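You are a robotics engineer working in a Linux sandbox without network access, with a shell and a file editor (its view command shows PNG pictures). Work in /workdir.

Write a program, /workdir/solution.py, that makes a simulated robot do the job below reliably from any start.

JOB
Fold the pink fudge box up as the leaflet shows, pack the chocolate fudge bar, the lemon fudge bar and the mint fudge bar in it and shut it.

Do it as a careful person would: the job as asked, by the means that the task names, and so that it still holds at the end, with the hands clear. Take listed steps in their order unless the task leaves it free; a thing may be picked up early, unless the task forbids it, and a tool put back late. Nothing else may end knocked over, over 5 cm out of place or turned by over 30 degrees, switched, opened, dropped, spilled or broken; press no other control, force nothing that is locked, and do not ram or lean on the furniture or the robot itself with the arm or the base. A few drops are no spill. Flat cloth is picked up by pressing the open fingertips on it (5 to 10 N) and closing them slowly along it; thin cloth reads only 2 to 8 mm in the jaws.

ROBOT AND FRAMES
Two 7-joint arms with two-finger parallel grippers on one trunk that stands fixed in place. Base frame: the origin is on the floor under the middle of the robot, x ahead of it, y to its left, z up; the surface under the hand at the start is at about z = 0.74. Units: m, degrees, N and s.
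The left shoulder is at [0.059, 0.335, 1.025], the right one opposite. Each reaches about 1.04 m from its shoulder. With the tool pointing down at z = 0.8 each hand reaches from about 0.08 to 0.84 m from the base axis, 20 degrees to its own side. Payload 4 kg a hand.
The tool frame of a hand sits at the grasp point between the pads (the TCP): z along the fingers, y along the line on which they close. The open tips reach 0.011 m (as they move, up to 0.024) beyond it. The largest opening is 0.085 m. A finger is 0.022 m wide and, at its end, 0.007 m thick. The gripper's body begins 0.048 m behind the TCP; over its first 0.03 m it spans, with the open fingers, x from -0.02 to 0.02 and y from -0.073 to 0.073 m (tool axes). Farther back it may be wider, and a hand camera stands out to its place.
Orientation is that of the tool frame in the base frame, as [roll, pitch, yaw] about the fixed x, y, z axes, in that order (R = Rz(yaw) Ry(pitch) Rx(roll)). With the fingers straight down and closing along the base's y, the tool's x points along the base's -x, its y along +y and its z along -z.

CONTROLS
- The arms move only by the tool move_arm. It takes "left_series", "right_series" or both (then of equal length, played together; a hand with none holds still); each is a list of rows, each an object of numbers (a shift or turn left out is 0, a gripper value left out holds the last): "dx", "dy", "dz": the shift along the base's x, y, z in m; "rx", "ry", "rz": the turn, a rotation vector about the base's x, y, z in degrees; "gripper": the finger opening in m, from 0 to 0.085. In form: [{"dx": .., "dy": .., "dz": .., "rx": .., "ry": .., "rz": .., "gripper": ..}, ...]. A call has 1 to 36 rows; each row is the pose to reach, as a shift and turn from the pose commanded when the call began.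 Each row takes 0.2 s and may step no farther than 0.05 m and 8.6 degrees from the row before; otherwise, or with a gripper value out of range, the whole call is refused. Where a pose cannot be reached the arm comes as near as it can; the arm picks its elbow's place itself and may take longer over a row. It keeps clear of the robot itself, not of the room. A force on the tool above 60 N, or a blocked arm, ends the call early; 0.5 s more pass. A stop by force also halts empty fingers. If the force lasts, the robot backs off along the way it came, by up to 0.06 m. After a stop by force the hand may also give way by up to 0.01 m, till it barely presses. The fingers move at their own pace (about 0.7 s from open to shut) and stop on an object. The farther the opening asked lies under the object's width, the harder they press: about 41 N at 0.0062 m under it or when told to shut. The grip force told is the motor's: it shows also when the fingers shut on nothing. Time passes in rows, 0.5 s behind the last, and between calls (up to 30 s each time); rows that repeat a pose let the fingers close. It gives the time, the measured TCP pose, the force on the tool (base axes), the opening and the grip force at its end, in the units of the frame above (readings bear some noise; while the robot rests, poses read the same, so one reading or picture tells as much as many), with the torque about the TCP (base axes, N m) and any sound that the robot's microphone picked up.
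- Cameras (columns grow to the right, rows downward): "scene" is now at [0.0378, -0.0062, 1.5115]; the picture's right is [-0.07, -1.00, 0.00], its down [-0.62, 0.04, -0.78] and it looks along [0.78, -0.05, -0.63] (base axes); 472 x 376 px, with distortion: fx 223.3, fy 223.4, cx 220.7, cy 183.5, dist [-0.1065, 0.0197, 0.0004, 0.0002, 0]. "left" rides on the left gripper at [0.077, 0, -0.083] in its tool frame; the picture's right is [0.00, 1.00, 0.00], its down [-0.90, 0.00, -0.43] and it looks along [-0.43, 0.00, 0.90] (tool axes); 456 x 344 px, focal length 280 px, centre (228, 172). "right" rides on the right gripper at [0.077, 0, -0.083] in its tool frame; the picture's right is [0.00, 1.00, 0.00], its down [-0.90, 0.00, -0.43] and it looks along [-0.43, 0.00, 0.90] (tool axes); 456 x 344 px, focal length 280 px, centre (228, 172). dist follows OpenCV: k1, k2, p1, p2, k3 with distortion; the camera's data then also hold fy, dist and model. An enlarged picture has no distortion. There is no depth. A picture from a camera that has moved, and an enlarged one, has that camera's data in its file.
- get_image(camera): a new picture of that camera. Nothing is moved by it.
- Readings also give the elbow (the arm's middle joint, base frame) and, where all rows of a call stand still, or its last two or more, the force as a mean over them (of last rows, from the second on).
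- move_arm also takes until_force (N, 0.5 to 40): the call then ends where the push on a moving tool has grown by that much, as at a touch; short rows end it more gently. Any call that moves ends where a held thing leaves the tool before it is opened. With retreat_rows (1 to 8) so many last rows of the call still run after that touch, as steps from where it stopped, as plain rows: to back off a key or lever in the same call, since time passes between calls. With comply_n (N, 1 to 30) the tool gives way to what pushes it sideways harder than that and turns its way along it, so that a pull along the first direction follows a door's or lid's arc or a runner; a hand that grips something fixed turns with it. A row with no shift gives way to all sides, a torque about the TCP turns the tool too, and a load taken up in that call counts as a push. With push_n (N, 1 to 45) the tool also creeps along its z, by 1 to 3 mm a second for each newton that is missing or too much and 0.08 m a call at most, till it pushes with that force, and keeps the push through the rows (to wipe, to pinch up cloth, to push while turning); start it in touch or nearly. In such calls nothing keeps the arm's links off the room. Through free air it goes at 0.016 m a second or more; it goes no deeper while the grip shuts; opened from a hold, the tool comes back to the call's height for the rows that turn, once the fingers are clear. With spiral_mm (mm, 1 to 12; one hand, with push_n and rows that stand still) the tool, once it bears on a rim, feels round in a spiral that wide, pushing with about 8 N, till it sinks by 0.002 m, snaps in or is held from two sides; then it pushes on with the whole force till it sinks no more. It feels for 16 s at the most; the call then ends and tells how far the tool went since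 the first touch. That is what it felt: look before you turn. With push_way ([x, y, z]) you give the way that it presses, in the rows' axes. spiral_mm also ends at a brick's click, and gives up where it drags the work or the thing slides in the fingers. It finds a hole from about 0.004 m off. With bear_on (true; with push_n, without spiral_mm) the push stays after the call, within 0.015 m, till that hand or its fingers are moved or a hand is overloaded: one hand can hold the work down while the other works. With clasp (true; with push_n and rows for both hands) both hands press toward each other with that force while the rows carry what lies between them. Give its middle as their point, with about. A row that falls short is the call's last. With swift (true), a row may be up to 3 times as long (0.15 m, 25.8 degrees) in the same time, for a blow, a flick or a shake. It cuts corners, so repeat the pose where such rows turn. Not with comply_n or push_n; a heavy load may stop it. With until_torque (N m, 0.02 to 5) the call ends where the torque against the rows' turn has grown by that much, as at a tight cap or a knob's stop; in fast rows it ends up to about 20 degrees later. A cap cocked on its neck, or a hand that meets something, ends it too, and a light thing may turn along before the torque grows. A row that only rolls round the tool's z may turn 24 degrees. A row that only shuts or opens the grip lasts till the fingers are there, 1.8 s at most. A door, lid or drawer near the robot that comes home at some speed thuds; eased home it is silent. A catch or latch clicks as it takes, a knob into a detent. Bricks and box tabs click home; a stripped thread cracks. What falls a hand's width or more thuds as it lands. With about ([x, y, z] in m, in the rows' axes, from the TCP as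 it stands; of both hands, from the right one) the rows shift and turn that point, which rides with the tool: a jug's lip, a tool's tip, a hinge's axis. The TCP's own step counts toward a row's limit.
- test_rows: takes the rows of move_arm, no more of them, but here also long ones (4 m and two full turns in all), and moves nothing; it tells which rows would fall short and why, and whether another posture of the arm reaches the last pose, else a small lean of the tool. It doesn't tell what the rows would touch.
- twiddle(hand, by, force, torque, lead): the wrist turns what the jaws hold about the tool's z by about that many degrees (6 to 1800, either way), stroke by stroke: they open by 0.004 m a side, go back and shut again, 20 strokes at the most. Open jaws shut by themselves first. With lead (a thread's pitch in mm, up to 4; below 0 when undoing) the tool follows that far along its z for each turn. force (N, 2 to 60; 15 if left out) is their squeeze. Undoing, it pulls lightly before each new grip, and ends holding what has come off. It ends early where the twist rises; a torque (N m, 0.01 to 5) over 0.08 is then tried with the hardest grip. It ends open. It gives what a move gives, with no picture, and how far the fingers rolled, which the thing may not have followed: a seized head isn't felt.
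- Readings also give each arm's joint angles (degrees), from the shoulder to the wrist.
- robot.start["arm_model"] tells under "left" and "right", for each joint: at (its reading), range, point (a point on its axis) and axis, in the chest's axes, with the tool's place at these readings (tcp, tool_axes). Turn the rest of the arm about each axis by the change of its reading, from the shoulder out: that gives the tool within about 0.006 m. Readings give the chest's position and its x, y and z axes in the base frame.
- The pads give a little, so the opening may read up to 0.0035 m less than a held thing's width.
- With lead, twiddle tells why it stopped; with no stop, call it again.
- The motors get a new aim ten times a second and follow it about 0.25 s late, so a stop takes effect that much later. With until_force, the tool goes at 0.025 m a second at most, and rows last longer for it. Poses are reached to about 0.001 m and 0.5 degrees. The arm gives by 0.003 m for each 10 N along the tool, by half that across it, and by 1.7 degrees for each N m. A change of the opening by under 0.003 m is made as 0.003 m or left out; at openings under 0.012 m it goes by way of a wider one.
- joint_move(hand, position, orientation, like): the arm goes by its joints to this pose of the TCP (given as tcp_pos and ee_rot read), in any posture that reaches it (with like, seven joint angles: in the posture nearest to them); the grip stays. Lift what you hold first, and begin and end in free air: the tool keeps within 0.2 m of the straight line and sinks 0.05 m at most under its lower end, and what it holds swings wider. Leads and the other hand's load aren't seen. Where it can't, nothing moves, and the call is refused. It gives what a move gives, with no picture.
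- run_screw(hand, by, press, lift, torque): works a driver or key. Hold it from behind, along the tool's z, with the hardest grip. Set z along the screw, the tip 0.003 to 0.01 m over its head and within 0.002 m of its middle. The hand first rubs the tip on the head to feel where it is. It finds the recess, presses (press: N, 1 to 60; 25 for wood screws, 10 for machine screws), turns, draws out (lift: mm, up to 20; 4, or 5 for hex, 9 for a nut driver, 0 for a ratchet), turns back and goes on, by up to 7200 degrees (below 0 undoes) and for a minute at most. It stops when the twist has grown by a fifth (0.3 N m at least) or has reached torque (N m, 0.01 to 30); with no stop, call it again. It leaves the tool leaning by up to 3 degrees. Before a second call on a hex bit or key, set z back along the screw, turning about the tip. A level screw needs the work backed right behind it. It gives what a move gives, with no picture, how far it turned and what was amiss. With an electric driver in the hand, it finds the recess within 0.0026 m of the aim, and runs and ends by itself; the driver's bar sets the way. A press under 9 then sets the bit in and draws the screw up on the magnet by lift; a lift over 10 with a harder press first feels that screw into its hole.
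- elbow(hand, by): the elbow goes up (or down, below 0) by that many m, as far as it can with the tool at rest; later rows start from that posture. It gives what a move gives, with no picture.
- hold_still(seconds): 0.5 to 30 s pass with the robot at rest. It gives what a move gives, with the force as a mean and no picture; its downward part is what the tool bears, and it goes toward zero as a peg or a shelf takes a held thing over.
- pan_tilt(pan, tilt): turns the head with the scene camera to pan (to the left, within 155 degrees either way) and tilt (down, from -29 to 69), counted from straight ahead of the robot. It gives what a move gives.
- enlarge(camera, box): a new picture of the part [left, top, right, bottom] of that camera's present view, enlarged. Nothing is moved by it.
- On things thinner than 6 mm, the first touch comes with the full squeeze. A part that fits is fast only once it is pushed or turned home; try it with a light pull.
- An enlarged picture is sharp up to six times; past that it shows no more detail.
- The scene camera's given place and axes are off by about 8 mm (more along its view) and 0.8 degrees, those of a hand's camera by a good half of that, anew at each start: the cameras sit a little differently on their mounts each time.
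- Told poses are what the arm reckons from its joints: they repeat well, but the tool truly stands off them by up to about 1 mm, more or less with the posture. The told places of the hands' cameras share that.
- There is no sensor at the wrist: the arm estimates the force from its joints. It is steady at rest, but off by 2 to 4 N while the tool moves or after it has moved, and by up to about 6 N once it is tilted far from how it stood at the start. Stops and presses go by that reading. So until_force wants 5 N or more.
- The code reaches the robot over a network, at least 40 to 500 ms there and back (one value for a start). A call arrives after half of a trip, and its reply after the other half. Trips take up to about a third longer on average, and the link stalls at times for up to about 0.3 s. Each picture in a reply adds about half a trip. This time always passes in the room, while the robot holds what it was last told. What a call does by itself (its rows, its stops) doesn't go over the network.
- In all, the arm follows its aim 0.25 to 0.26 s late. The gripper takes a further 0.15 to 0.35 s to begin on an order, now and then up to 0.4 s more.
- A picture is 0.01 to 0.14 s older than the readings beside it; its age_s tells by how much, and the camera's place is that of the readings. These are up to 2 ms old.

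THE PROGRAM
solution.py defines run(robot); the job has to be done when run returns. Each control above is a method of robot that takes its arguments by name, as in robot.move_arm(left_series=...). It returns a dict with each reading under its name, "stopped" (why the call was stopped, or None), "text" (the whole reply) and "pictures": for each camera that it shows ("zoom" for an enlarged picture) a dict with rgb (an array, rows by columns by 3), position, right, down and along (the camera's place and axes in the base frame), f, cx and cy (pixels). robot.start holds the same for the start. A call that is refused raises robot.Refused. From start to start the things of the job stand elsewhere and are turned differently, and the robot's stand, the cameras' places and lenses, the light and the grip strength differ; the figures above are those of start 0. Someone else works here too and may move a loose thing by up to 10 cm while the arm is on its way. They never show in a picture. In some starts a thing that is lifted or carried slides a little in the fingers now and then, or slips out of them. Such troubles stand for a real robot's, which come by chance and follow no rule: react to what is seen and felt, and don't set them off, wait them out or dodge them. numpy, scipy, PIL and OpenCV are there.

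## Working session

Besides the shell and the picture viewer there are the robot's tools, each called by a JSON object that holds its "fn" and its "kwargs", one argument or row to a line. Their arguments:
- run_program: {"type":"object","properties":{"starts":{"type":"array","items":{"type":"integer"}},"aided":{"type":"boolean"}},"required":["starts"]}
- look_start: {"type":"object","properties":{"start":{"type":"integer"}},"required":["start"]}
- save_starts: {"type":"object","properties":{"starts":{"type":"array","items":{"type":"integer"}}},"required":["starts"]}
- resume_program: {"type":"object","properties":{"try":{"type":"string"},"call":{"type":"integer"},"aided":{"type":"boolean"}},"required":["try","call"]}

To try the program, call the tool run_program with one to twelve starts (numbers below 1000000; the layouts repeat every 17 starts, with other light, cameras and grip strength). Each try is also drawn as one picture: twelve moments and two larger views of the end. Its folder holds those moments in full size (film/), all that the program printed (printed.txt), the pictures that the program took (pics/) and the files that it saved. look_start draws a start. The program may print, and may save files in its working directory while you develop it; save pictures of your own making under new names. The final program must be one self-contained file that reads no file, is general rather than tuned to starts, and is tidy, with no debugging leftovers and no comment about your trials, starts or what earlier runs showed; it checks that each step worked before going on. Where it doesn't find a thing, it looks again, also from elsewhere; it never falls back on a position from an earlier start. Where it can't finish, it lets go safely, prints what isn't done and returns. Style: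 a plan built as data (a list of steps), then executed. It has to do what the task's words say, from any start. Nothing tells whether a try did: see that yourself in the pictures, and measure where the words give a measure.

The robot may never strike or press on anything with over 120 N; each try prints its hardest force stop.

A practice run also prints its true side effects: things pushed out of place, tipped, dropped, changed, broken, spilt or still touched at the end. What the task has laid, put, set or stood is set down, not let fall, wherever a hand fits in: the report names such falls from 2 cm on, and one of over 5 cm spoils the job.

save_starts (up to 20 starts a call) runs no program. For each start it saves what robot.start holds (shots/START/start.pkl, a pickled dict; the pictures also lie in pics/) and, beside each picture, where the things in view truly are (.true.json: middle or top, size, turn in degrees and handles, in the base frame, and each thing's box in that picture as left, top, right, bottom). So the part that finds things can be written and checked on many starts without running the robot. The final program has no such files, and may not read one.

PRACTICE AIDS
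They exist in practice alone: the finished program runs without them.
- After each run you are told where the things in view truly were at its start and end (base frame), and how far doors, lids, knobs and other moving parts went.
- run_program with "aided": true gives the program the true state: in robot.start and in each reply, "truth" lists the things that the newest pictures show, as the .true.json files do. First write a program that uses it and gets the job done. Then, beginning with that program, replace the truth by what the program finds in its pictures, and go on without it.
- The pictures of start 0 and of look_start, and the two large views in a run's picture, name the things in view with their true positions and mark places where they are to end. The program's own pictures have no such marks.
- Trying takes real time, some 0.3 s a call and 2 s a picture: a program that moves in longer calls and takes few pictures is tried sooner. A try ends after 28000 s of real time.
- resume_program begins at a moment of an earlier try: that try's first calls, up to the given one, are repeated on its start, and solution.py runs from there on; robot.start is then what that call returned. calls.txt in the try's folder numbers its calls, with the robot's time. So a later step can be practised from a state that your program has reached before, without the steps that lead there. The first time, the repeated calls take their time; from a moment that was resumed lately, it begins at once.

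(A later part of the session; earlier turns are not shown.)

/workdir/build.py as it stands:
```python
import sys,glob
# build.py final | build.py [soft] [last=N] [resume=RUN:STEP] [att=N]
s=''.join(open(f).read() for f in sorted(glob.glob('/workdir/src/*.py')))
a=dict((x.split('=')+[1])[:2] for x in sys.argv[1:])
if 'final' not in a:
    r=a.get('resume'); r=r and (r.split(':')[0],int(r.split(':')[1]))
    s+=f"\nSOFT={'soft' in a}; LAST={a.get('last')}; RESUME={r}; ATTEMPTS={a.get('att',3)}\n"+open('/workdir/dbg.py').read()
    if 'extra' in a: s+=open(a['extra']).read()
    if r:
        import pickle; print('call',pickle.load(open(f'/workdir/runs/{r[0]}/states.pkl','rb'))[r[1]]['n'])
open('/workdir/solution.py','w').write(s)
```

{"fn": "run_program", "kwargs": {
  "starts": [9,13,7],
  "aided": true
}}

```text
start 9: the program ran to its end; ended at 151 s after 97 calls; force stops 0; side effects: none; picture: runs/049_start9/film.png
truly, at the start (base frame, m): pink fudge box middle [0.545, 0.142, 0.741], turned 168.0 degrees; chocolate fudge bar middle [0.751, 0.282, 0.753], turned -85.0 degrees; pink fudge box inside top [0.545, 0.14, 0.743], turned 168.0 degrees; lemon fudge bar middle [0.757, 0.074, 0.753], turned -94.0 degrees; mint fudge bar middle [0.728, -0.073, 0.753], turned -89.0 degrees; pink fudge box lid flap middle [0.479, -0.172, 0.741], turned to 0.0 degrees (shut 90.0, open 0.0); cake pillar middle [0.548, -0.295, 0.767], turned -90.0 degrees; cake pillar middle [0.48, -0.295, 0.767], turned -90.0 degrees; pink fudge box lid middle [0.5, -0.072, 0.741], turned to 0.0 degrees (shut 90.0, open 0.0); pink fudge box left lid wing middle [0.594, -0.096, 0.741], turned to 0.0 degrees (shut 90.0, open 0.0); pink fudge box right front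 ear middle [0.464, 0.274, 0.741], turned to -0.0 degrees (shut 90.0, open 0.0); pink fudge box inner wall middle [0.581, 0.308, 0.741], turned to -0.0 degrees (shut 90.0, open 0.0); pink fudge box wall top middle [0.575, 0.28, 0.741], turned to -0.0 degrees (shut 90.0, open 0.0); pink fudge box right lid wing middle [0.404, -0.055, 0.741], turned to 0.0 degrees (shut 90.0, open 0.0); cake pillar middle [0.548, -0.357, 0.767], turned -90.0 degrees; cake pillar middle [0.48, -0.357, 0.767], turned -90.0 degrees
truly, at the end (base frame, m): pink fudge box middle [0.506, 0.142, 0.742], turned 177.0 degrees; chocolate fudge bar middle [0.751, 0.282, 0.753], turned -85.0 degrees; pink fudge box inside top [0.506, 0.14, 0.743], turned 177.0 degrees; lemon fudge bar middle [0.757, 0.074, 0.753], turned -94.0 degrees; mint fudge bar middle [0.728, -0.073, 0.753], turned -89.0 degrees; small cake tier middle [0.49, -0.435, 0.764], turned -90.0 degrees; cake pillar middle [0.48, -0.357, 0.767], turned -90.0 degrees; cake pillar middle [0.548, -0.357, 0.767], turned -90.0 degrees; cake pillar middle [0.48, -0.295, 0.767], turned -90.0 degrees; letter o tile middle [0.628, 0.593, 0.753], turned -81.0 degrees; pink fudge box inner wall middle [0.515, 0.311, 0.742], turned to -0.0 degrees (shut 90.0, open 0.0); cake pillar middle [0.548, -0.295, 0.767], turned -90.0 degrees; letter r tile middle [0.628, 0.65, 0.753], turned -86.0 degrees; pink fudge box right front ear middle [0.405, 0.26, 0.742], turned to 0.0 degrees (shut 90.0, open 0.0); pink fudge box wall top middle [0.513, 0.283, 0.742], turned to -0.0 degrees (shut 90.0, open 0.0); pink fudge box front wall middle [0.512, 0.254, 0.742], turned to 0.1 degrees (shut 90.0, open 0.0)
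truly, parts that move: pink fudge box lid flap turns from 90 (shut) to 0 (open) degrees: 0 at the start, 0 to 0.1 on the way, 0.1 at the end; pink fudge box lid turns from 90 (shut) to 0 (open) degrees: 0 at the start, 0 to 0 on the way, 0 at the end; pink fudge box left lid wing turns from 90 (shut) to 0 (open) degrees: 0 at the start, 0 to 0.1 on the way, 0.1 at the end; pink fudge box right front ear turns from 90 (shut) to 0 (open) degrees: -0 at the start, -0 to -0 on the way, 0 at the end; pink fudge box inner wall turns from 90 (shut) to 0 (open) degrees: -0 at the start, -0 to -0 on the way, -0 at the end; pink fudge box wall top turns from 90 (shut) to 0 (open) degrees: -0 at the start, -0 to -0 on the way, -0 at the end; pink fudge box right lid wing turns from 90 (shut) to 0 (open) degrees: 0 at the start, 0 to 0.2 on the way, 0.2 at the end; pink fudge box back wall turns from 90 (shut) to 0 (open) degrees: -0 at the start, -0 to -0 on the way, -0 at the end
[53] Could not make room for folding the tray: the box does not follow the hands.
[93] Could not make room for folding the tray: the box does not follow the hands.
[97] GAVE UP at 1 make room for folding the tray
[97] t=151 err [-0.9 -0.2] 0.3

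start 13: the program ran to its end; ended at 179 s after 83 calls; force stops 0; side effects: none; picture: runs/049_start13/film.png
truly, at the start (base frame, m): pink fudge box middle [0.631, 0.049, 0.741], turned -177.0 degrees; chocolate fudge bar middle [0.851, 0.257, 0.753], turned -70.0 degrees; pink fudge box inside top [0.631, 0.047, 0.743], turned -177.0 degrees; lemon fudge bar middle [0.852, 0.029, 0.753], turned 103.0 degrees; mint fudge bar middle [0.85, -0.125, 0.753], turned -90.0 degrees; pink fudge box right lid wing middle [0.545, -0.178, 0.741], turned to 0.0 degrees (shut 90.0, open 0.0); pink fudge box right back ear middle [0.529, -0.068, 0.741], turned to 0.0 degrees (shut 90.0, open 0.0); pink fudge box inner wall middle [0.623, 0.218, 0.741], turned to -0.0 degrees (shut 90.0, open 0.0); pink fudge box lid middle [0.641, -0.17, 0.741], turned to 0.0 degrees (shut 90.0, open 0.0); pink fudge box wall top middle [0.625, 0.19, 0.741], turned to -0.0 degrees (shut 90.0, open 0.0); pink fudge box lid flap middle [0.646, -0.272, 0.741], turned to 0.0 degrees (shut 90.0, open 0.0); pink fudge box right front ear middle [0.519, 0.156, 0.741], turned to -0.0 degrees (shut 90.0, open 0.0); pink fudge box front wall middle [0.626, 0.161, 0.741], turned to -0.0 degrees (shut 90.0, open 0.0); cake pillar middle [0.58, -0.395, 0.767], turned -90.0 degrees; pink fudge box back wall middle [0.636, -0.063, 0.741], turned to -0.0 degrees (shut 90.0, open 0.0); cake pillar middle [0.648, -0.395, 0.767], turned -90.0 degrees
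truly, at the end (base frame, m): pink fudge box middle [0.603, 0.078, 0.741], turned 180.0 degrees; chocolate fudge bar middle [0.851, 0.257, 0.753], turned -70.0 degrees; pink fudge box inside top [0.603, 0.076, 0.743], turned 180.0 degrees; lemon fudge bar middle [0.852, 0.029, 0.753], turned 103.0 degrees; mint fudge bar middle [0.85, -0.125, 0.753], turned -90.0 degrees; cake pillar middle [0.58, -0.457, 0.767], turned -90.0 degrees; small cake tier middle [0.59, -0.535, 0.764], turned -90.0 degrees; cake pillar middle [0.58, -0.395, 0.767], turned -90.0 degrees; cake pillar middle [0.648, -0.457, 0.767], turned -90.0 degrees; cake pillar middle [0.648, -0.395, 0.767], turned -90.0 degrees; letter o tile middle [0.728, 0.493, 0.753], turned -81.0 degrees; letter r tile middle [0.728, 0.55, 0.753], turned -86.0 degrees; pink fudge box right front ear middle [0.514, 0.191, 0.767], turned to -10.8 degrees (shut 90.0, open 0.0); pink fudge box inner wall middle [0.604, 0.248, 0.742], turned to -0.0 degrees (shut 90.0, open 0.0); pink fudge box lid flap middle [0.6, -0.244, 0.742], turned to 0.3 degrees (shut 90.0, open 0.0)
truly, parts that move: pink fudge box right lid wing turns from 90 (shut) to 0 (open) degrees: 0 at the start, 0 to 0.2 on the way, 0.2 at the end; pink fudge box right back ear turns from 90 (shut) to 0 (open) degrees: 0 at the start, -25.3 to 0.6 on the way, -10.8 at the end; pink fudge box inner wall turns from 90 (shut) to 0 (open) degrees: -0 at the start, -0 to -0 on the way, -0 at the end; pink fudge box lid turns from 90 (shut) to 0 (open) degrees: 0 at the start, -0.3 to 0 on the way, -0 at the end; pink fudge box wall top turns from 90 (shut) to 0 (open) degrees: -0 at the start, -0 to -0 on the way, -0 at the end; pink fudge box lid flap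 turns from 90 (shut) to 0 (open) degrees: 0 at the start, 0 to 0.3 on the way, 0.3 at the end; pink fudge box right front ear turns from 90 (shut) to 0 (open) degrees: -0 at the start, -25.3 to -0 on the way, -10.8 at the end; pink fudge box front wall turns from 90 (shut) to 0 (open) degrees: -0 at the start, -0 to 0.2 on the way, 0 at the end
[63] Could not fold the far side up: a pose was out of reach.
[77] Could not fold the far side up: a pose was out of reach.
[83] GAVE UP at 3 fold the far side up
[83] t=179 err [-1.2 -0.5] 0.6 nbe=-11 ns=86 nfe=-11

start 7: the program ran to its end; ended at 134 s after 91 calls; force stops 0; side effects: none; picture: runs/049_start7/film.png
truly, at the start (base frame, m): pink fudge box middle [0.537, 0.165, 0.741], turned 21.0 degrees; chocolate fudge bar middle [0.73, 0.133, 0.753], turned 130.0 degrees; pink fudge box inside top [0.536, 0.166, 0.743], turned 21.0 degrees; lemon fudge bar middle [0.725, -0.094, 0.753], turned 83.0 degrees; mint fudge bar middle [0.598, -0.132, 0.753], turned 103.0 degrees; cake pillar middle [0.48, -0.345, 0.767], turned -90.0 degrees; cake pillar middle [0.548, -0.345, 0.767], turned -90.0 degrees; pink fudge box back wall middle [0.498, 0.27, 0.741], turned to 0.0 degrees (shut 90.0, open 0.0); pink fudge box lid middle [0.46, 0.37, 0.741], turned to 0.0 degrees (shut 90.0, open 0.0); cake pillar middle [0.48, -0.407, 0.767], turned -90.0 degrees; cake pillar middle [0.548, -0.407, 0.767], turned -90.0 degrees; pink fudge box left back ear middle [0.398, 0.232, 0.741], turned to 0.0 degrees (shut 90.0, open 0.0); pink fudge box left lid wing middle [0.368, 0.339, 0.741], turned to 0.0 degrees (shut 90.0, open 0.0); pink fudge box left front ear middle [0.477, 0.022, 0.741], turned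 to -0.0 degrees (shut 90.0, open 0.0); pink fudge box inner wall middle [0.597, 0.006, 0.741], turned to 0.0 degrees (shut 90.0, open 0.0); pink fudge box right lid wing middle [0.549, 0.407, 0.741], turned to 0.0 degrees (shut 90.0, open 0.0)
truly, at the end (base frame, m): pink fudge box middle [0.51, 0.175, 0.741], turned 5.0 degrees; chocolate fudge bar middle [0.73, 0.133, 0.753], turned 130.0 degrees; pink fudge box inside top [0.51, 0.177, 0.743], turned 5.0 degrees; lemon fudge bar middle [0.725, -0.094, 0.753], turned 83.0 degrees; mint fudge bar middle [0.598, -0.132, 0.753], turned 103.0 degrees; small cake tier middle [0.49, -0.485, 0.764], turned -90.0 degrees; cake pillar middle [0.48, -0.407, 0.767], turned -90.0 degrees; pink fudge box lid flap middle [0.482, 0.496, 0.742], turned to 0.3 degrees (shut 90.0, open 0.0); pink fudge box left lid wing middle [0.394, 0.389, 0.742], turned to 0.5 degrees (shut 90.0, open 0.0); cake pillar middle [0.548, -0.407, 0.767], turned -90.0 degrees; cake pillar middle [0.48, -0.345, 0.767], turned -90.0 degrees; pink fudge box lid middle [0.491, 0.394, 0.741], turned to -0.0 degrees (shut 90.0, open 0.0); cake pillar middle [0.548, -0.345, 0.767], turned -90.0 degrees; letter o tile middle [0.628, 0.543, 0.753], turned -81.0 degrees; pink fudge box right lid wing middle [0.587, 0.405, 0.742], turned to 0.6 degrees (shut 90.0, open 0.0); letter r tile middle [0.628, 0.6, 0.753], turned -86.0 degrees
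truly, parts that move: pink fudge box back wall turns from 90 (shut) to 0 (open) degrees: 0 at the start, 0 to 0 on the way, 0 at the end; pink fudge box lid turns from 90 (shut) to 0 (open) degrees: 0 at the start, 0 to 0 on the way, -0 at the end; pink fudge box left back ear turns from 90 (shut) to 0 (open) degrees: 0 at the start, 0 to 0.2 on the way, 0.2 at the end; pink fudge box left lid wing turns from 90 (shut) to 0 (open) degrees: 0 at the start, 0 to 0.5 on the way, 0.5 at the end; pink fudge box left front ear turns from 90 (shut) to 0 (open) degrees: -0 at the start, -0 to -0 on the way, 0 at the end; pink fudge box inner wall turns from 90 (shut) to 0 (open) degrees: 0 at the start, 0 to 0 on the way, -0 at the end; pink fudge box right lid wing turns from 90 (shut) to 0 (open) degrees: 0 at the start, 0 to 0.6 on the way, 0.6 at the end; pink fudge box lid flap turns from 90 (shut) to 0 (open) degrees: -0 at the start, -0 to 0.3 on the way, 0.3 at the end
[51] Could not make room for folding the tray: the box does not follow the hands.
[87] Could not make room for folding the tray: the box does not follow the hands.
[91] GAVE UP at 1 make room for folding the tray
[91] t=134 err [0.5 0.7] -0.2
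```

```bash
cd /workdir; ls; wc -l src/*.py dbg.py build.py
```

```text
__pycache__
build.py
dbg.py
dev.py
lay.py
lib.py
mont.py
pics
plan.py
rect.py
runs
shots
solution.py
src
start0
t1.py
t2.py
t3.py
t4.py
t5.py
t6.py
t7.py
t8.py
v
vt.py
   49 src/a_base.py
  205 src/b_hands.py
  129 src/c_card.py
  185 src/d_sight.py
  103 src/e_table.py
  544 src/f_job.py
   48 src/g_run.py
   91 dbg.py
   11 build.py
 1365 total
```

```bash
cd /workdir; cat src/a_base.py src/b_hands.py src/c_card.py
```

```text
"""Fold the pink fudge box as its leaflet shows, pack the three fudge bars in it and shut it.

Box frame: the origin lies on the table under the middle of the box's floor, x points to the side
wall that is nearer to the robot, y from the front wall to the lid, z up. The "front" hand is the
one on the front wall's side of the box, the "back" hand the one on the lid's side.
Lengths are in m, angles in degrees, forces in N.
"""
import re
from collections import namedtuple

import cv2
import numpy as np
from scipy.optimize import least_squares, minimize
from scipy.spatial.transform import Rotation

X, Y, Z = np.eye(3)


class Trouble(Exception):
    """A step could not be carried out as planned."""


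def sin(angle):
    return np.sin(np.radians(angle))


def cos(angle):
    return np.cos(np.radians(angle))


def vec(*parts):
    return np.array(parts, float)


def unit(v):
    return np.asarray(v, float) / np.linalg.norm(v)


def turn(axis, angle):
    return Rotation.from_rotvec(np.radians(angle) * np.asarray(axis, float)).as_matrix()


def wrap(angle, period=360):
    return (angle + period / 2) % period - period / 2


def span(first, last, step):
    """Evenly spaced values from first to last, at most step apart."""
    return np.linspace(first, last, int(np.ceil(abs(last - first) / step)) + 1)


# ------------------------------------------------------------------ moving the hands

Pose = namedtuple("Pose", "at axes grip")
SIDE = {"left": 1, "right": -1}
DOWN = np.diag([1.0, -1.0, -1.0])   # fingers down, hand camera ahead
HALF_FINGER = 0.011
WRIST = 0.31                        # from the TCP back to the wrist's bend
REACH = 0.72                        # from the shoulder to the wrist's bend
CLEAR = 0.91                        # a TCP height above all that stands on the table


def fingertips(grip):
    """How far the fingertips reach beyond the TCP at this opening."""
    return 0.011 + 0.922 * (np.sqrt(0.05715 ** 2 - (grip / 2 - 0.0049) ** 2) - 0.04304)


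def tool_axes(along, camera):
    z = unit(along)
    x = unit(camera - z * (z @ camera))
    return np.c_[x, np.cross(z, x), z]


def lean_and_roll(axes):
    """An orientation as a lean from straight down (rotation vector) and a roll from DOWN."""
    pivot = np.cross(-Z, axes[:, 2])
    lean = pivot / max(np.linalg.norm(pivot), 1e-9) * np.degrees(np.arccos(np.clip(-axes[2, 2], -1, 1)))
    upright = turn(lean, -1) @ axes
    return lean, np.degrees(np.arctan2(upright[1, 0], upright[0, 0]))


def shifted(pose, by):
    return pose._replace(at=pose.at + by)


def spin(start, end):
    return Rotation.from_matrix(end.axes @ start.axes.T).as_rotvec(degrees=True)


def blend(start, end, part):
    return Pose(start.at + (end.at - start.at) * part, turn(spin(start, end), part) @ start.axes, end.grip)


class Hands:
    """Moves the two hands along lists of poses and keeps the latest readings."""

    def __init__(self, robot):
        self.robot, self.reading = robot, robot.start
        self.heard = ""
        self.aim = {h: self.pose(h) for h in SIDE}
        self.bearing = set()
        self.shoulder = {h: self.joints(h)[1] for h in SIDE}

    def call(self, control, **args):
        reply = getattr(self.robot, control)(**args)
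        if "left_tcp_pos" in reply:
            self.reading = reply
        self.heard += " ".join(re.findall(r"heard:.*", reply["text"]))
        return reply

    def wait(self, seconds):
        self.call("hold_still", seconds=seconds)

    def pose(self, hand):
        axes = Rotation.from_euler("xyz", self.reading[hand + "_ee_rot"], degrees=True).as_matrix()
        return Pose(vec(*self.reading[hand + "_tcp_pos"]), axes, self.reading[hand + "_grip_width"])

    def tip(self, hand):
        pose = self.pose(hand)
        return pose.at + pose.axes[:, 2] * fingertips(pose.grip)

    def holds(self, hand):
        return self.reading[hand + "_grip_force"] > 3 and self.reading[hand + "_grip_width"] > 0.001

    def joints(self, hand):
        """A point on each of the arm's joint axes, as the arm now stands."""
        model = self.robot.start["arm_model"][hand]
        axes, origin = np.array(self.reading["chest axes"]).T, vec(*self.reading["chest position"])
        points = []
        for point, axis, then, now in zip(model["point"], model["axis"], model["at"],
                                          self.reading[hand + "_joint angles"]):
            points.append(origin + axes @ point)
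            axes = axes @ turn(unit(axis), now - then)
            origin = points[-1] - axes @ point
        return points

    def spheres(self, camera):
        """Spheres (centre, radius) round the parts of both arms that may block this camera's view."""
        spheres = []
        for hand in SIDE:
            at, axes, grip = self.pose(hand)
            finger = [(grip / 2 + 0.003, 0.012, 0.015), (grip / 2 + 0.005, -0.005, 0.017), (grip / 2 + 0.01, -0.022, 0.02),
                      (grip / 4 + 0.035, -0.038, 0.024)] + [(0.035, -0.07, 0.04)] * (hand != camera)
            spheres += [(at + axes @ vec(0, side * y, z), radius) for y, z, radius in finger for side in (1, -1)]
            if hand != camera:
                spheres += [(at + axes @ vec(x, 0, -0.095), 0.04) for x in (0.04, 0.075)]
                joints = self.joints(hand)
                line = [at - 0.11 * axes[:, 2], at - WRIST * axes[:, 2], joints[3], joints[1]]
                spheres += [(a + (b - a) * part, 0.06) for a, b in zip(line, line[1:]) for part in span(0, 1, 0.125)]
        return spheres

    def stretch(self, hand, pose):
        """The distance from shoulder to wrist that a pose takes."""
        return np.linalg.norm(pose.at - WRIST * pose.axes[:, 2] - self.shoulder[hand])

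    def settle(self, hand):
        """Count further moves from where the hand truly is."""
        self.aim[hand] = self.pose(hand)._replace(grip=self.aim[hand].grip)

    def move(self, hand, path, step=0.04, **options):
        return self.move_together([{hand: pose} for pose in path], step, **options)

    def move_together(self, goals, step=0.04, **options):
        """Go through the goals ({hand: pose}) in rows of at most step; tells whether a touch ended the move."""
        rows, moving = self.fill_in(goals, step), list(goals[0])
        while rows:
            batch = rows[:36]
            series = {hand + "_series": [self.row(hand, row[hand]) for row in batch] for hand in moving}
            reply = self.call("move_arm", **series, **options)
            self.aim.update(batch[-1])
            stopped = reply["stopped"] or ""
            short = re.search("out of reach|short by", reply["text"]) and max(map(self.lag, moving)) > 0.01
            if stopped or short or "push_n" in options:
                for hand in moving:
                    self.settle(hand)
            if "held thing" in stopped:
                done = int(re.search(r"row (\d+)", stopped).group(1))
                rows = self.fill_in(rows[min(done, len(rows) - 1):], step)
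            elif stopped and "until_force" in options:
                return True
            elif stopped or short:
                raise Trouble(stopped or "a pose was out of reach")
            else:
                rows = rows[36:]
        return False

    def fill_in(self, goals, step):
        rows, last = [], self.aim
        for goal in goals:
            count = max(max(np.linalg.norm(pose.at - last[hand].at) / step, np.linalg.norm(spin(last[hand], pose)) / 8)
                        for hand, pose in goal.items())
            count = max(int(np.ceil(count - 1e-6)), 1)
            rows += [{hand: blend(last[hand], pose, k / count) for hand, pose in goal.items()} for k in range(1, count + 1)]
            last = goal
        return rows

    def lag(self, hand):
        return np.linalg.norm(self.pose(hand).at - self.aim[hand].at)

    def row(self, hand, pose):
        aim = self.aim[hand]
        values = [*(pose.at - aim.at), *spin(aim, pose), np.clip(pose.grip, 0, 0.085)]
        return dict(zip(("dx", "dy", "dz", "rx", "ry", "rz", "gripper"), map(float, values)))

    def travel(self, hand, pose):
        """Go straight to a pose in free air, rolling the way that keeps the last joint in its range."""
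        start = self.aim[hand]
        (lean0, roll0), (lean1, roll1) = lean_and_roll(start.axes), lean_and_roll(pose.axes)
        if abs(roll0) > 150:
            joint = self.reading[hand + "_joint angles"][6]
            roll0 = wrap(roll0 - 180) - 180 * SIDE[hand] * np.sign(joint)
        count = int(np.ceil(max(np.linalg.norm(pose.at - start.at) / 0.04,
                                (np.linalg.norm(lean1 - lean0) + abs(roll1 - roll0)) / 8, 1)))
        path = [Pose(start.at + (pose.at - start.at) * k,
                     turn(lean0 + (lean1 - lean0) * k, 1) @ turn(Z, roll0 + (roll1 - roll0) * k) @ DOWN, pose.grip)
                for k in np.arange(1, count + 1) / count]
        self.move(hand, path + [pose] * 2)
        self.settle(hand)

    def in_reach(self, hand, pose):
        """The pose, drawn in toward the shoulder if it is out of reach."""
        inward = unit((self.shoulder[hand] - pose.at) * [1, 1, 0])
        return shifted(pose, 1.2 * max(self.stretch(hand, pose) - REACH, 0) * inward)

    def above(self, hand, pose):
        return self.in_reach(hand, shifted(pose, max(CLEAR - pose.at[2], 0) * Z))

    def come_down_to(self, hand, pose):
        if np.linalg.norm((pose.at - self.aim[hand].at)[:2]) > 0.03 or np.linalg.norm(spin(self.aim[hand], pose)) > 20:
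            self.rise(hand)
            self.travel(hand, self.above(hand, pose))
        self.move(hand, [pose] * 2)

    def rise(self, hand):
        aim = self.aim[hand]
        if hand in self.bearing:
            self.bearing.remove(hand)
            self.move(hand, [shifted(aim, 0.03 * Z)], step=0.006)
            self.move(hand, [shifted(aim, 0.08 * Z)] * 3)
            self.settle(hand)
        if self.aim[hand].at[2] < CLEAR - 0.005:
            self.move(hand, [self.above(hand, self.aim[hand])])

    def bear(self, hand, force):
        """Press straight down and keep pressing while the other hand works."""
        self.bearing.add(hand)
        self.move(hand, [self.aim[hand]] * 8, push_n=force, push_way=[0, 0, -1], bear_on=True)

    def park(self, hand):
        """Take the hand out to its own side, clear of the work and of the view."""
        home = Pose(vec(0.40, SIDE[hand] * 0.52, 1.02), DOWN, self.aim[hand].grip)
        if np.linalg.norm(self.aim[hand].at - home.at) > 0.01:
            self.rise(hand)
            self.travel(hand, home)


# ------------------------------------------------------------------ the card

PLACE = ("x", "y", "yaw")
TABLE = 0.74
CARD = 0.003
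SIDE_X, EAR_Y, WING_X = 0.0816, 0.0833, 0.077          # the creases of the flat blank
FRONT_Y, TOP_Y, INNER_Y = -0.0866, -0.1377, -0.1444
BACK_Y, LID_Y, FLAP_Y = 0.0866, 0.1375, 0.3004
WALL, FLAP = 0.0508, 0.042                             # from a crease to the free edge


def across(*stations):
    """The outline through (half width, y) stations on both sides of the middle."""
    return [(x, y) for x, y in stations] + [(-x, y) for x, y in reversed(stations)]


class Panel:
    """A convex piece of the blank, hinged on its parent along the crease through `crease`."""

    def __init__(self, parent, crease, outward, outline):
        self.parent, self.crease, self.axis = parent, vec(*crease, 0), np.cross(vec(*outward, 0), Z)
        corners = np.array([(x, y, 0) for x, y in outline])
        if np.cross(corners[1] - corners[0], corners[2] - corners[1])[2] < 0:
            corners = corners[::-1]
        self.corners, self.runs = corners, np.roll(corners, -1, 0) - corners
        self.normals = np.array([unit(np.cross(run, Z)) for run in self.runs])

    def covers(self, points, margin=0.0):
        return (points @ self.normals.T - (self.corners * self.normals).sum(1) < margin).all(-1)


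def make_panels():
    panels = {
        "floor": Panel(None, (0, 0), (0, 1), across((SIDE_X, FRONT_Y), (SIDE_X, BACK_Y))),
        "front wall": Panel("floor", (0, FRONT_Y), (0, -1), across((0.083, TOP_Y), (0.083, FRONT_Y))),
        "wall top": Panel("front wall", (0, TOP_Y), (0, -1), across((0.078, INNER_Y), (0.078, TOP_Y))),
        "inner wall": Panel("wall top", (0, INNER_Y), (0, -1), across((0.0755, -0.1927), (0.078, INNER_Y))),
        "back wall": Panel("floor", (0, BACK_Y), (0, 1), across((0.083, BACK_Y), (0.083, LID_Y))),
        "lid": Panel("back wall", (0, LID_Y), (0, 1), across((WING_X, LID_Y), (WING_X, FLAP_Y))),
        "flap": Panel("lid", (0, FLAP_Y), (0, 1), across((0.071, FLAP_Y), (0.060, 0.342)))}
    side = [(SIDE_X, -EAR_Y), (0.132, -EAR_Y), (0.132, EAR_Y), (SIDE_X, EAR_Y)]
    ear = [(0.0838, EAR_Y), (0.130, EAR_Y), (0.130, 0.1228), (0.1196, 0.1418), (0.0838, 0.1418)]
    wing = [(WING_X, 0.144), (0.088, 0.1467), (0.100, 0.1575), (0.111, 0.173), (0.119, 0.190), (0.119, 0.277),
            (WING_X, 0.2925)]
    tab = [(0.028, -0.195), (0.060, -0.195), (0.061, -0.1927), (0.027, -0.1927)]
    for where, sx in (("near", 1), ("far", -1)):
        panels[where + " side"] = Panel("floor", (sx * SIDE_X, 0), (sx, 0), [(sx * x, y) for x, y in side])
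        panels[where + " wing"] = Panel("lid", (sx * WING_X, 0), (sx, 0), [(sx * x, y) for x, y in wing])
        panels[where + " tab"] = Panel("inner wall", (0, -0.1927), (0, -1), [(sx * x, y) for x, y in tab])
        for end, sy in (("front", -1), ("back", 1)):
            panels[f"{where} {end} ear"] = Panel(where + " side", (0, sy * EAR_Y), (0, sy),
                                                 [(sx * x, sy * y) for x, y in ear])
    return panels


def make_rim(panels):
    """Points along all outlines: their panel, place, outward normal and whether the card is cut there."""
    rim = []
    for index, panel in enumerate(panels.values()):
        for corner, run, normal in zip(panel.corners, panel.runs, panel.normals):
            count = int(np.linalg.norm(run) / 0.005)
            for k in range(1, count):
                point = corner + run * k / count
                cut = not any(other.covers(point + 0.0003 * normal) for other in panels.values())
                rim.append((index, point, normal, cut))
    return [np.array(column) for column in zip(*rim)]


PANELS = make_panels()
RIM_PANEL, RIM_POINT, RIM_NORMAL, RIM_CUT = make_rim(PANELS)


class Box:
    """Where the box lies (x, y, yaw) and how far each panel is folded up."""

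    def __init__(self, values, mirror):
        self.values, self.mirror = {**dict.fromkeys(PANELS, 0.0), **values}, mirror
        self.origin = vec(values["x"], values["y"], TABLE)
        self.axes = turn(Z, values["yaw"]) @ np.diag([mirror, 1, 1])

    def __getitem__(self, name):
        return self.values[name]

    def but(self, changes):
        return Box({**self.values, **changes}, self.mirror)

    def world(self, point):
        return self.origin + np.asarray(point) @ self.axes.T

    def local(self, point):
        return (point - self.origin) @ self.axes

    def toward(self, other, part):
        return self.but({name: self[name] + part * (other[name] - self[name]) for name in PLACE})

    def distance(self, other):
        """How far the front or the flap would have to go to reach the other's place."""
        ends = np.array([INNER_Y * Y, FLAP_Y * Y])
        return np.linalg.norm(self.world(ends) - other.world(ends), axis=1).max()

    def frames(self):
        """For each panel the axes and the origin that take the flat blank's middle plane to the world."""
        frames = {None: (self.axes, self.world(CARD / 2 * Z))}
        for name, panel in PANELS.items():
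            axes, origin = frames[panel.parent]
            folded = axes @ turn(panel.axis, self[name])
            frames[name] = folded, origin + (axes - folded) @ panel.crease
        return [np.array(column) for column in zip(*(frames[name] for name in PANELS))]

    def faces(self, eye):
        """As frames, but for the face of each panel that is seen from the eye."""
        axes, origins = self.frames()
        facing = np.sign(((eye - origins) * axes[:, :, 2]).sum(1))
        return axes, origins + CARD / 2 * facing[:, None] * axes[:, :, 2]

    def outlines(self, eye):
        return [origin + panel.corners @ axes.T for panel, axes, origin in zip(PANELS.values(), *self.faces(eye))]

    def first_hit(self, eye, points):
        """How far along the rays from the eye to the points (1 at the points) the card is first met."""
        nearest = np.full(len(points), np.inf)
        for panel, axes, origin in zip(PANELS.values(), *self.faces(eye)):
            start, rays = (eye - origin) @ axes, (points - eye) @ axes
            part = -start[2] / np.where(np.abs(rays[:, 2]) < 1e-9, 1e-9, rays[:, 2])
            met = panel.covers(start + part[:, None] * rays, 0.0005) & (part > 0)
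            nearest = np.where(met, np.minimum(nearest, part), nearest)
        return nearest
```

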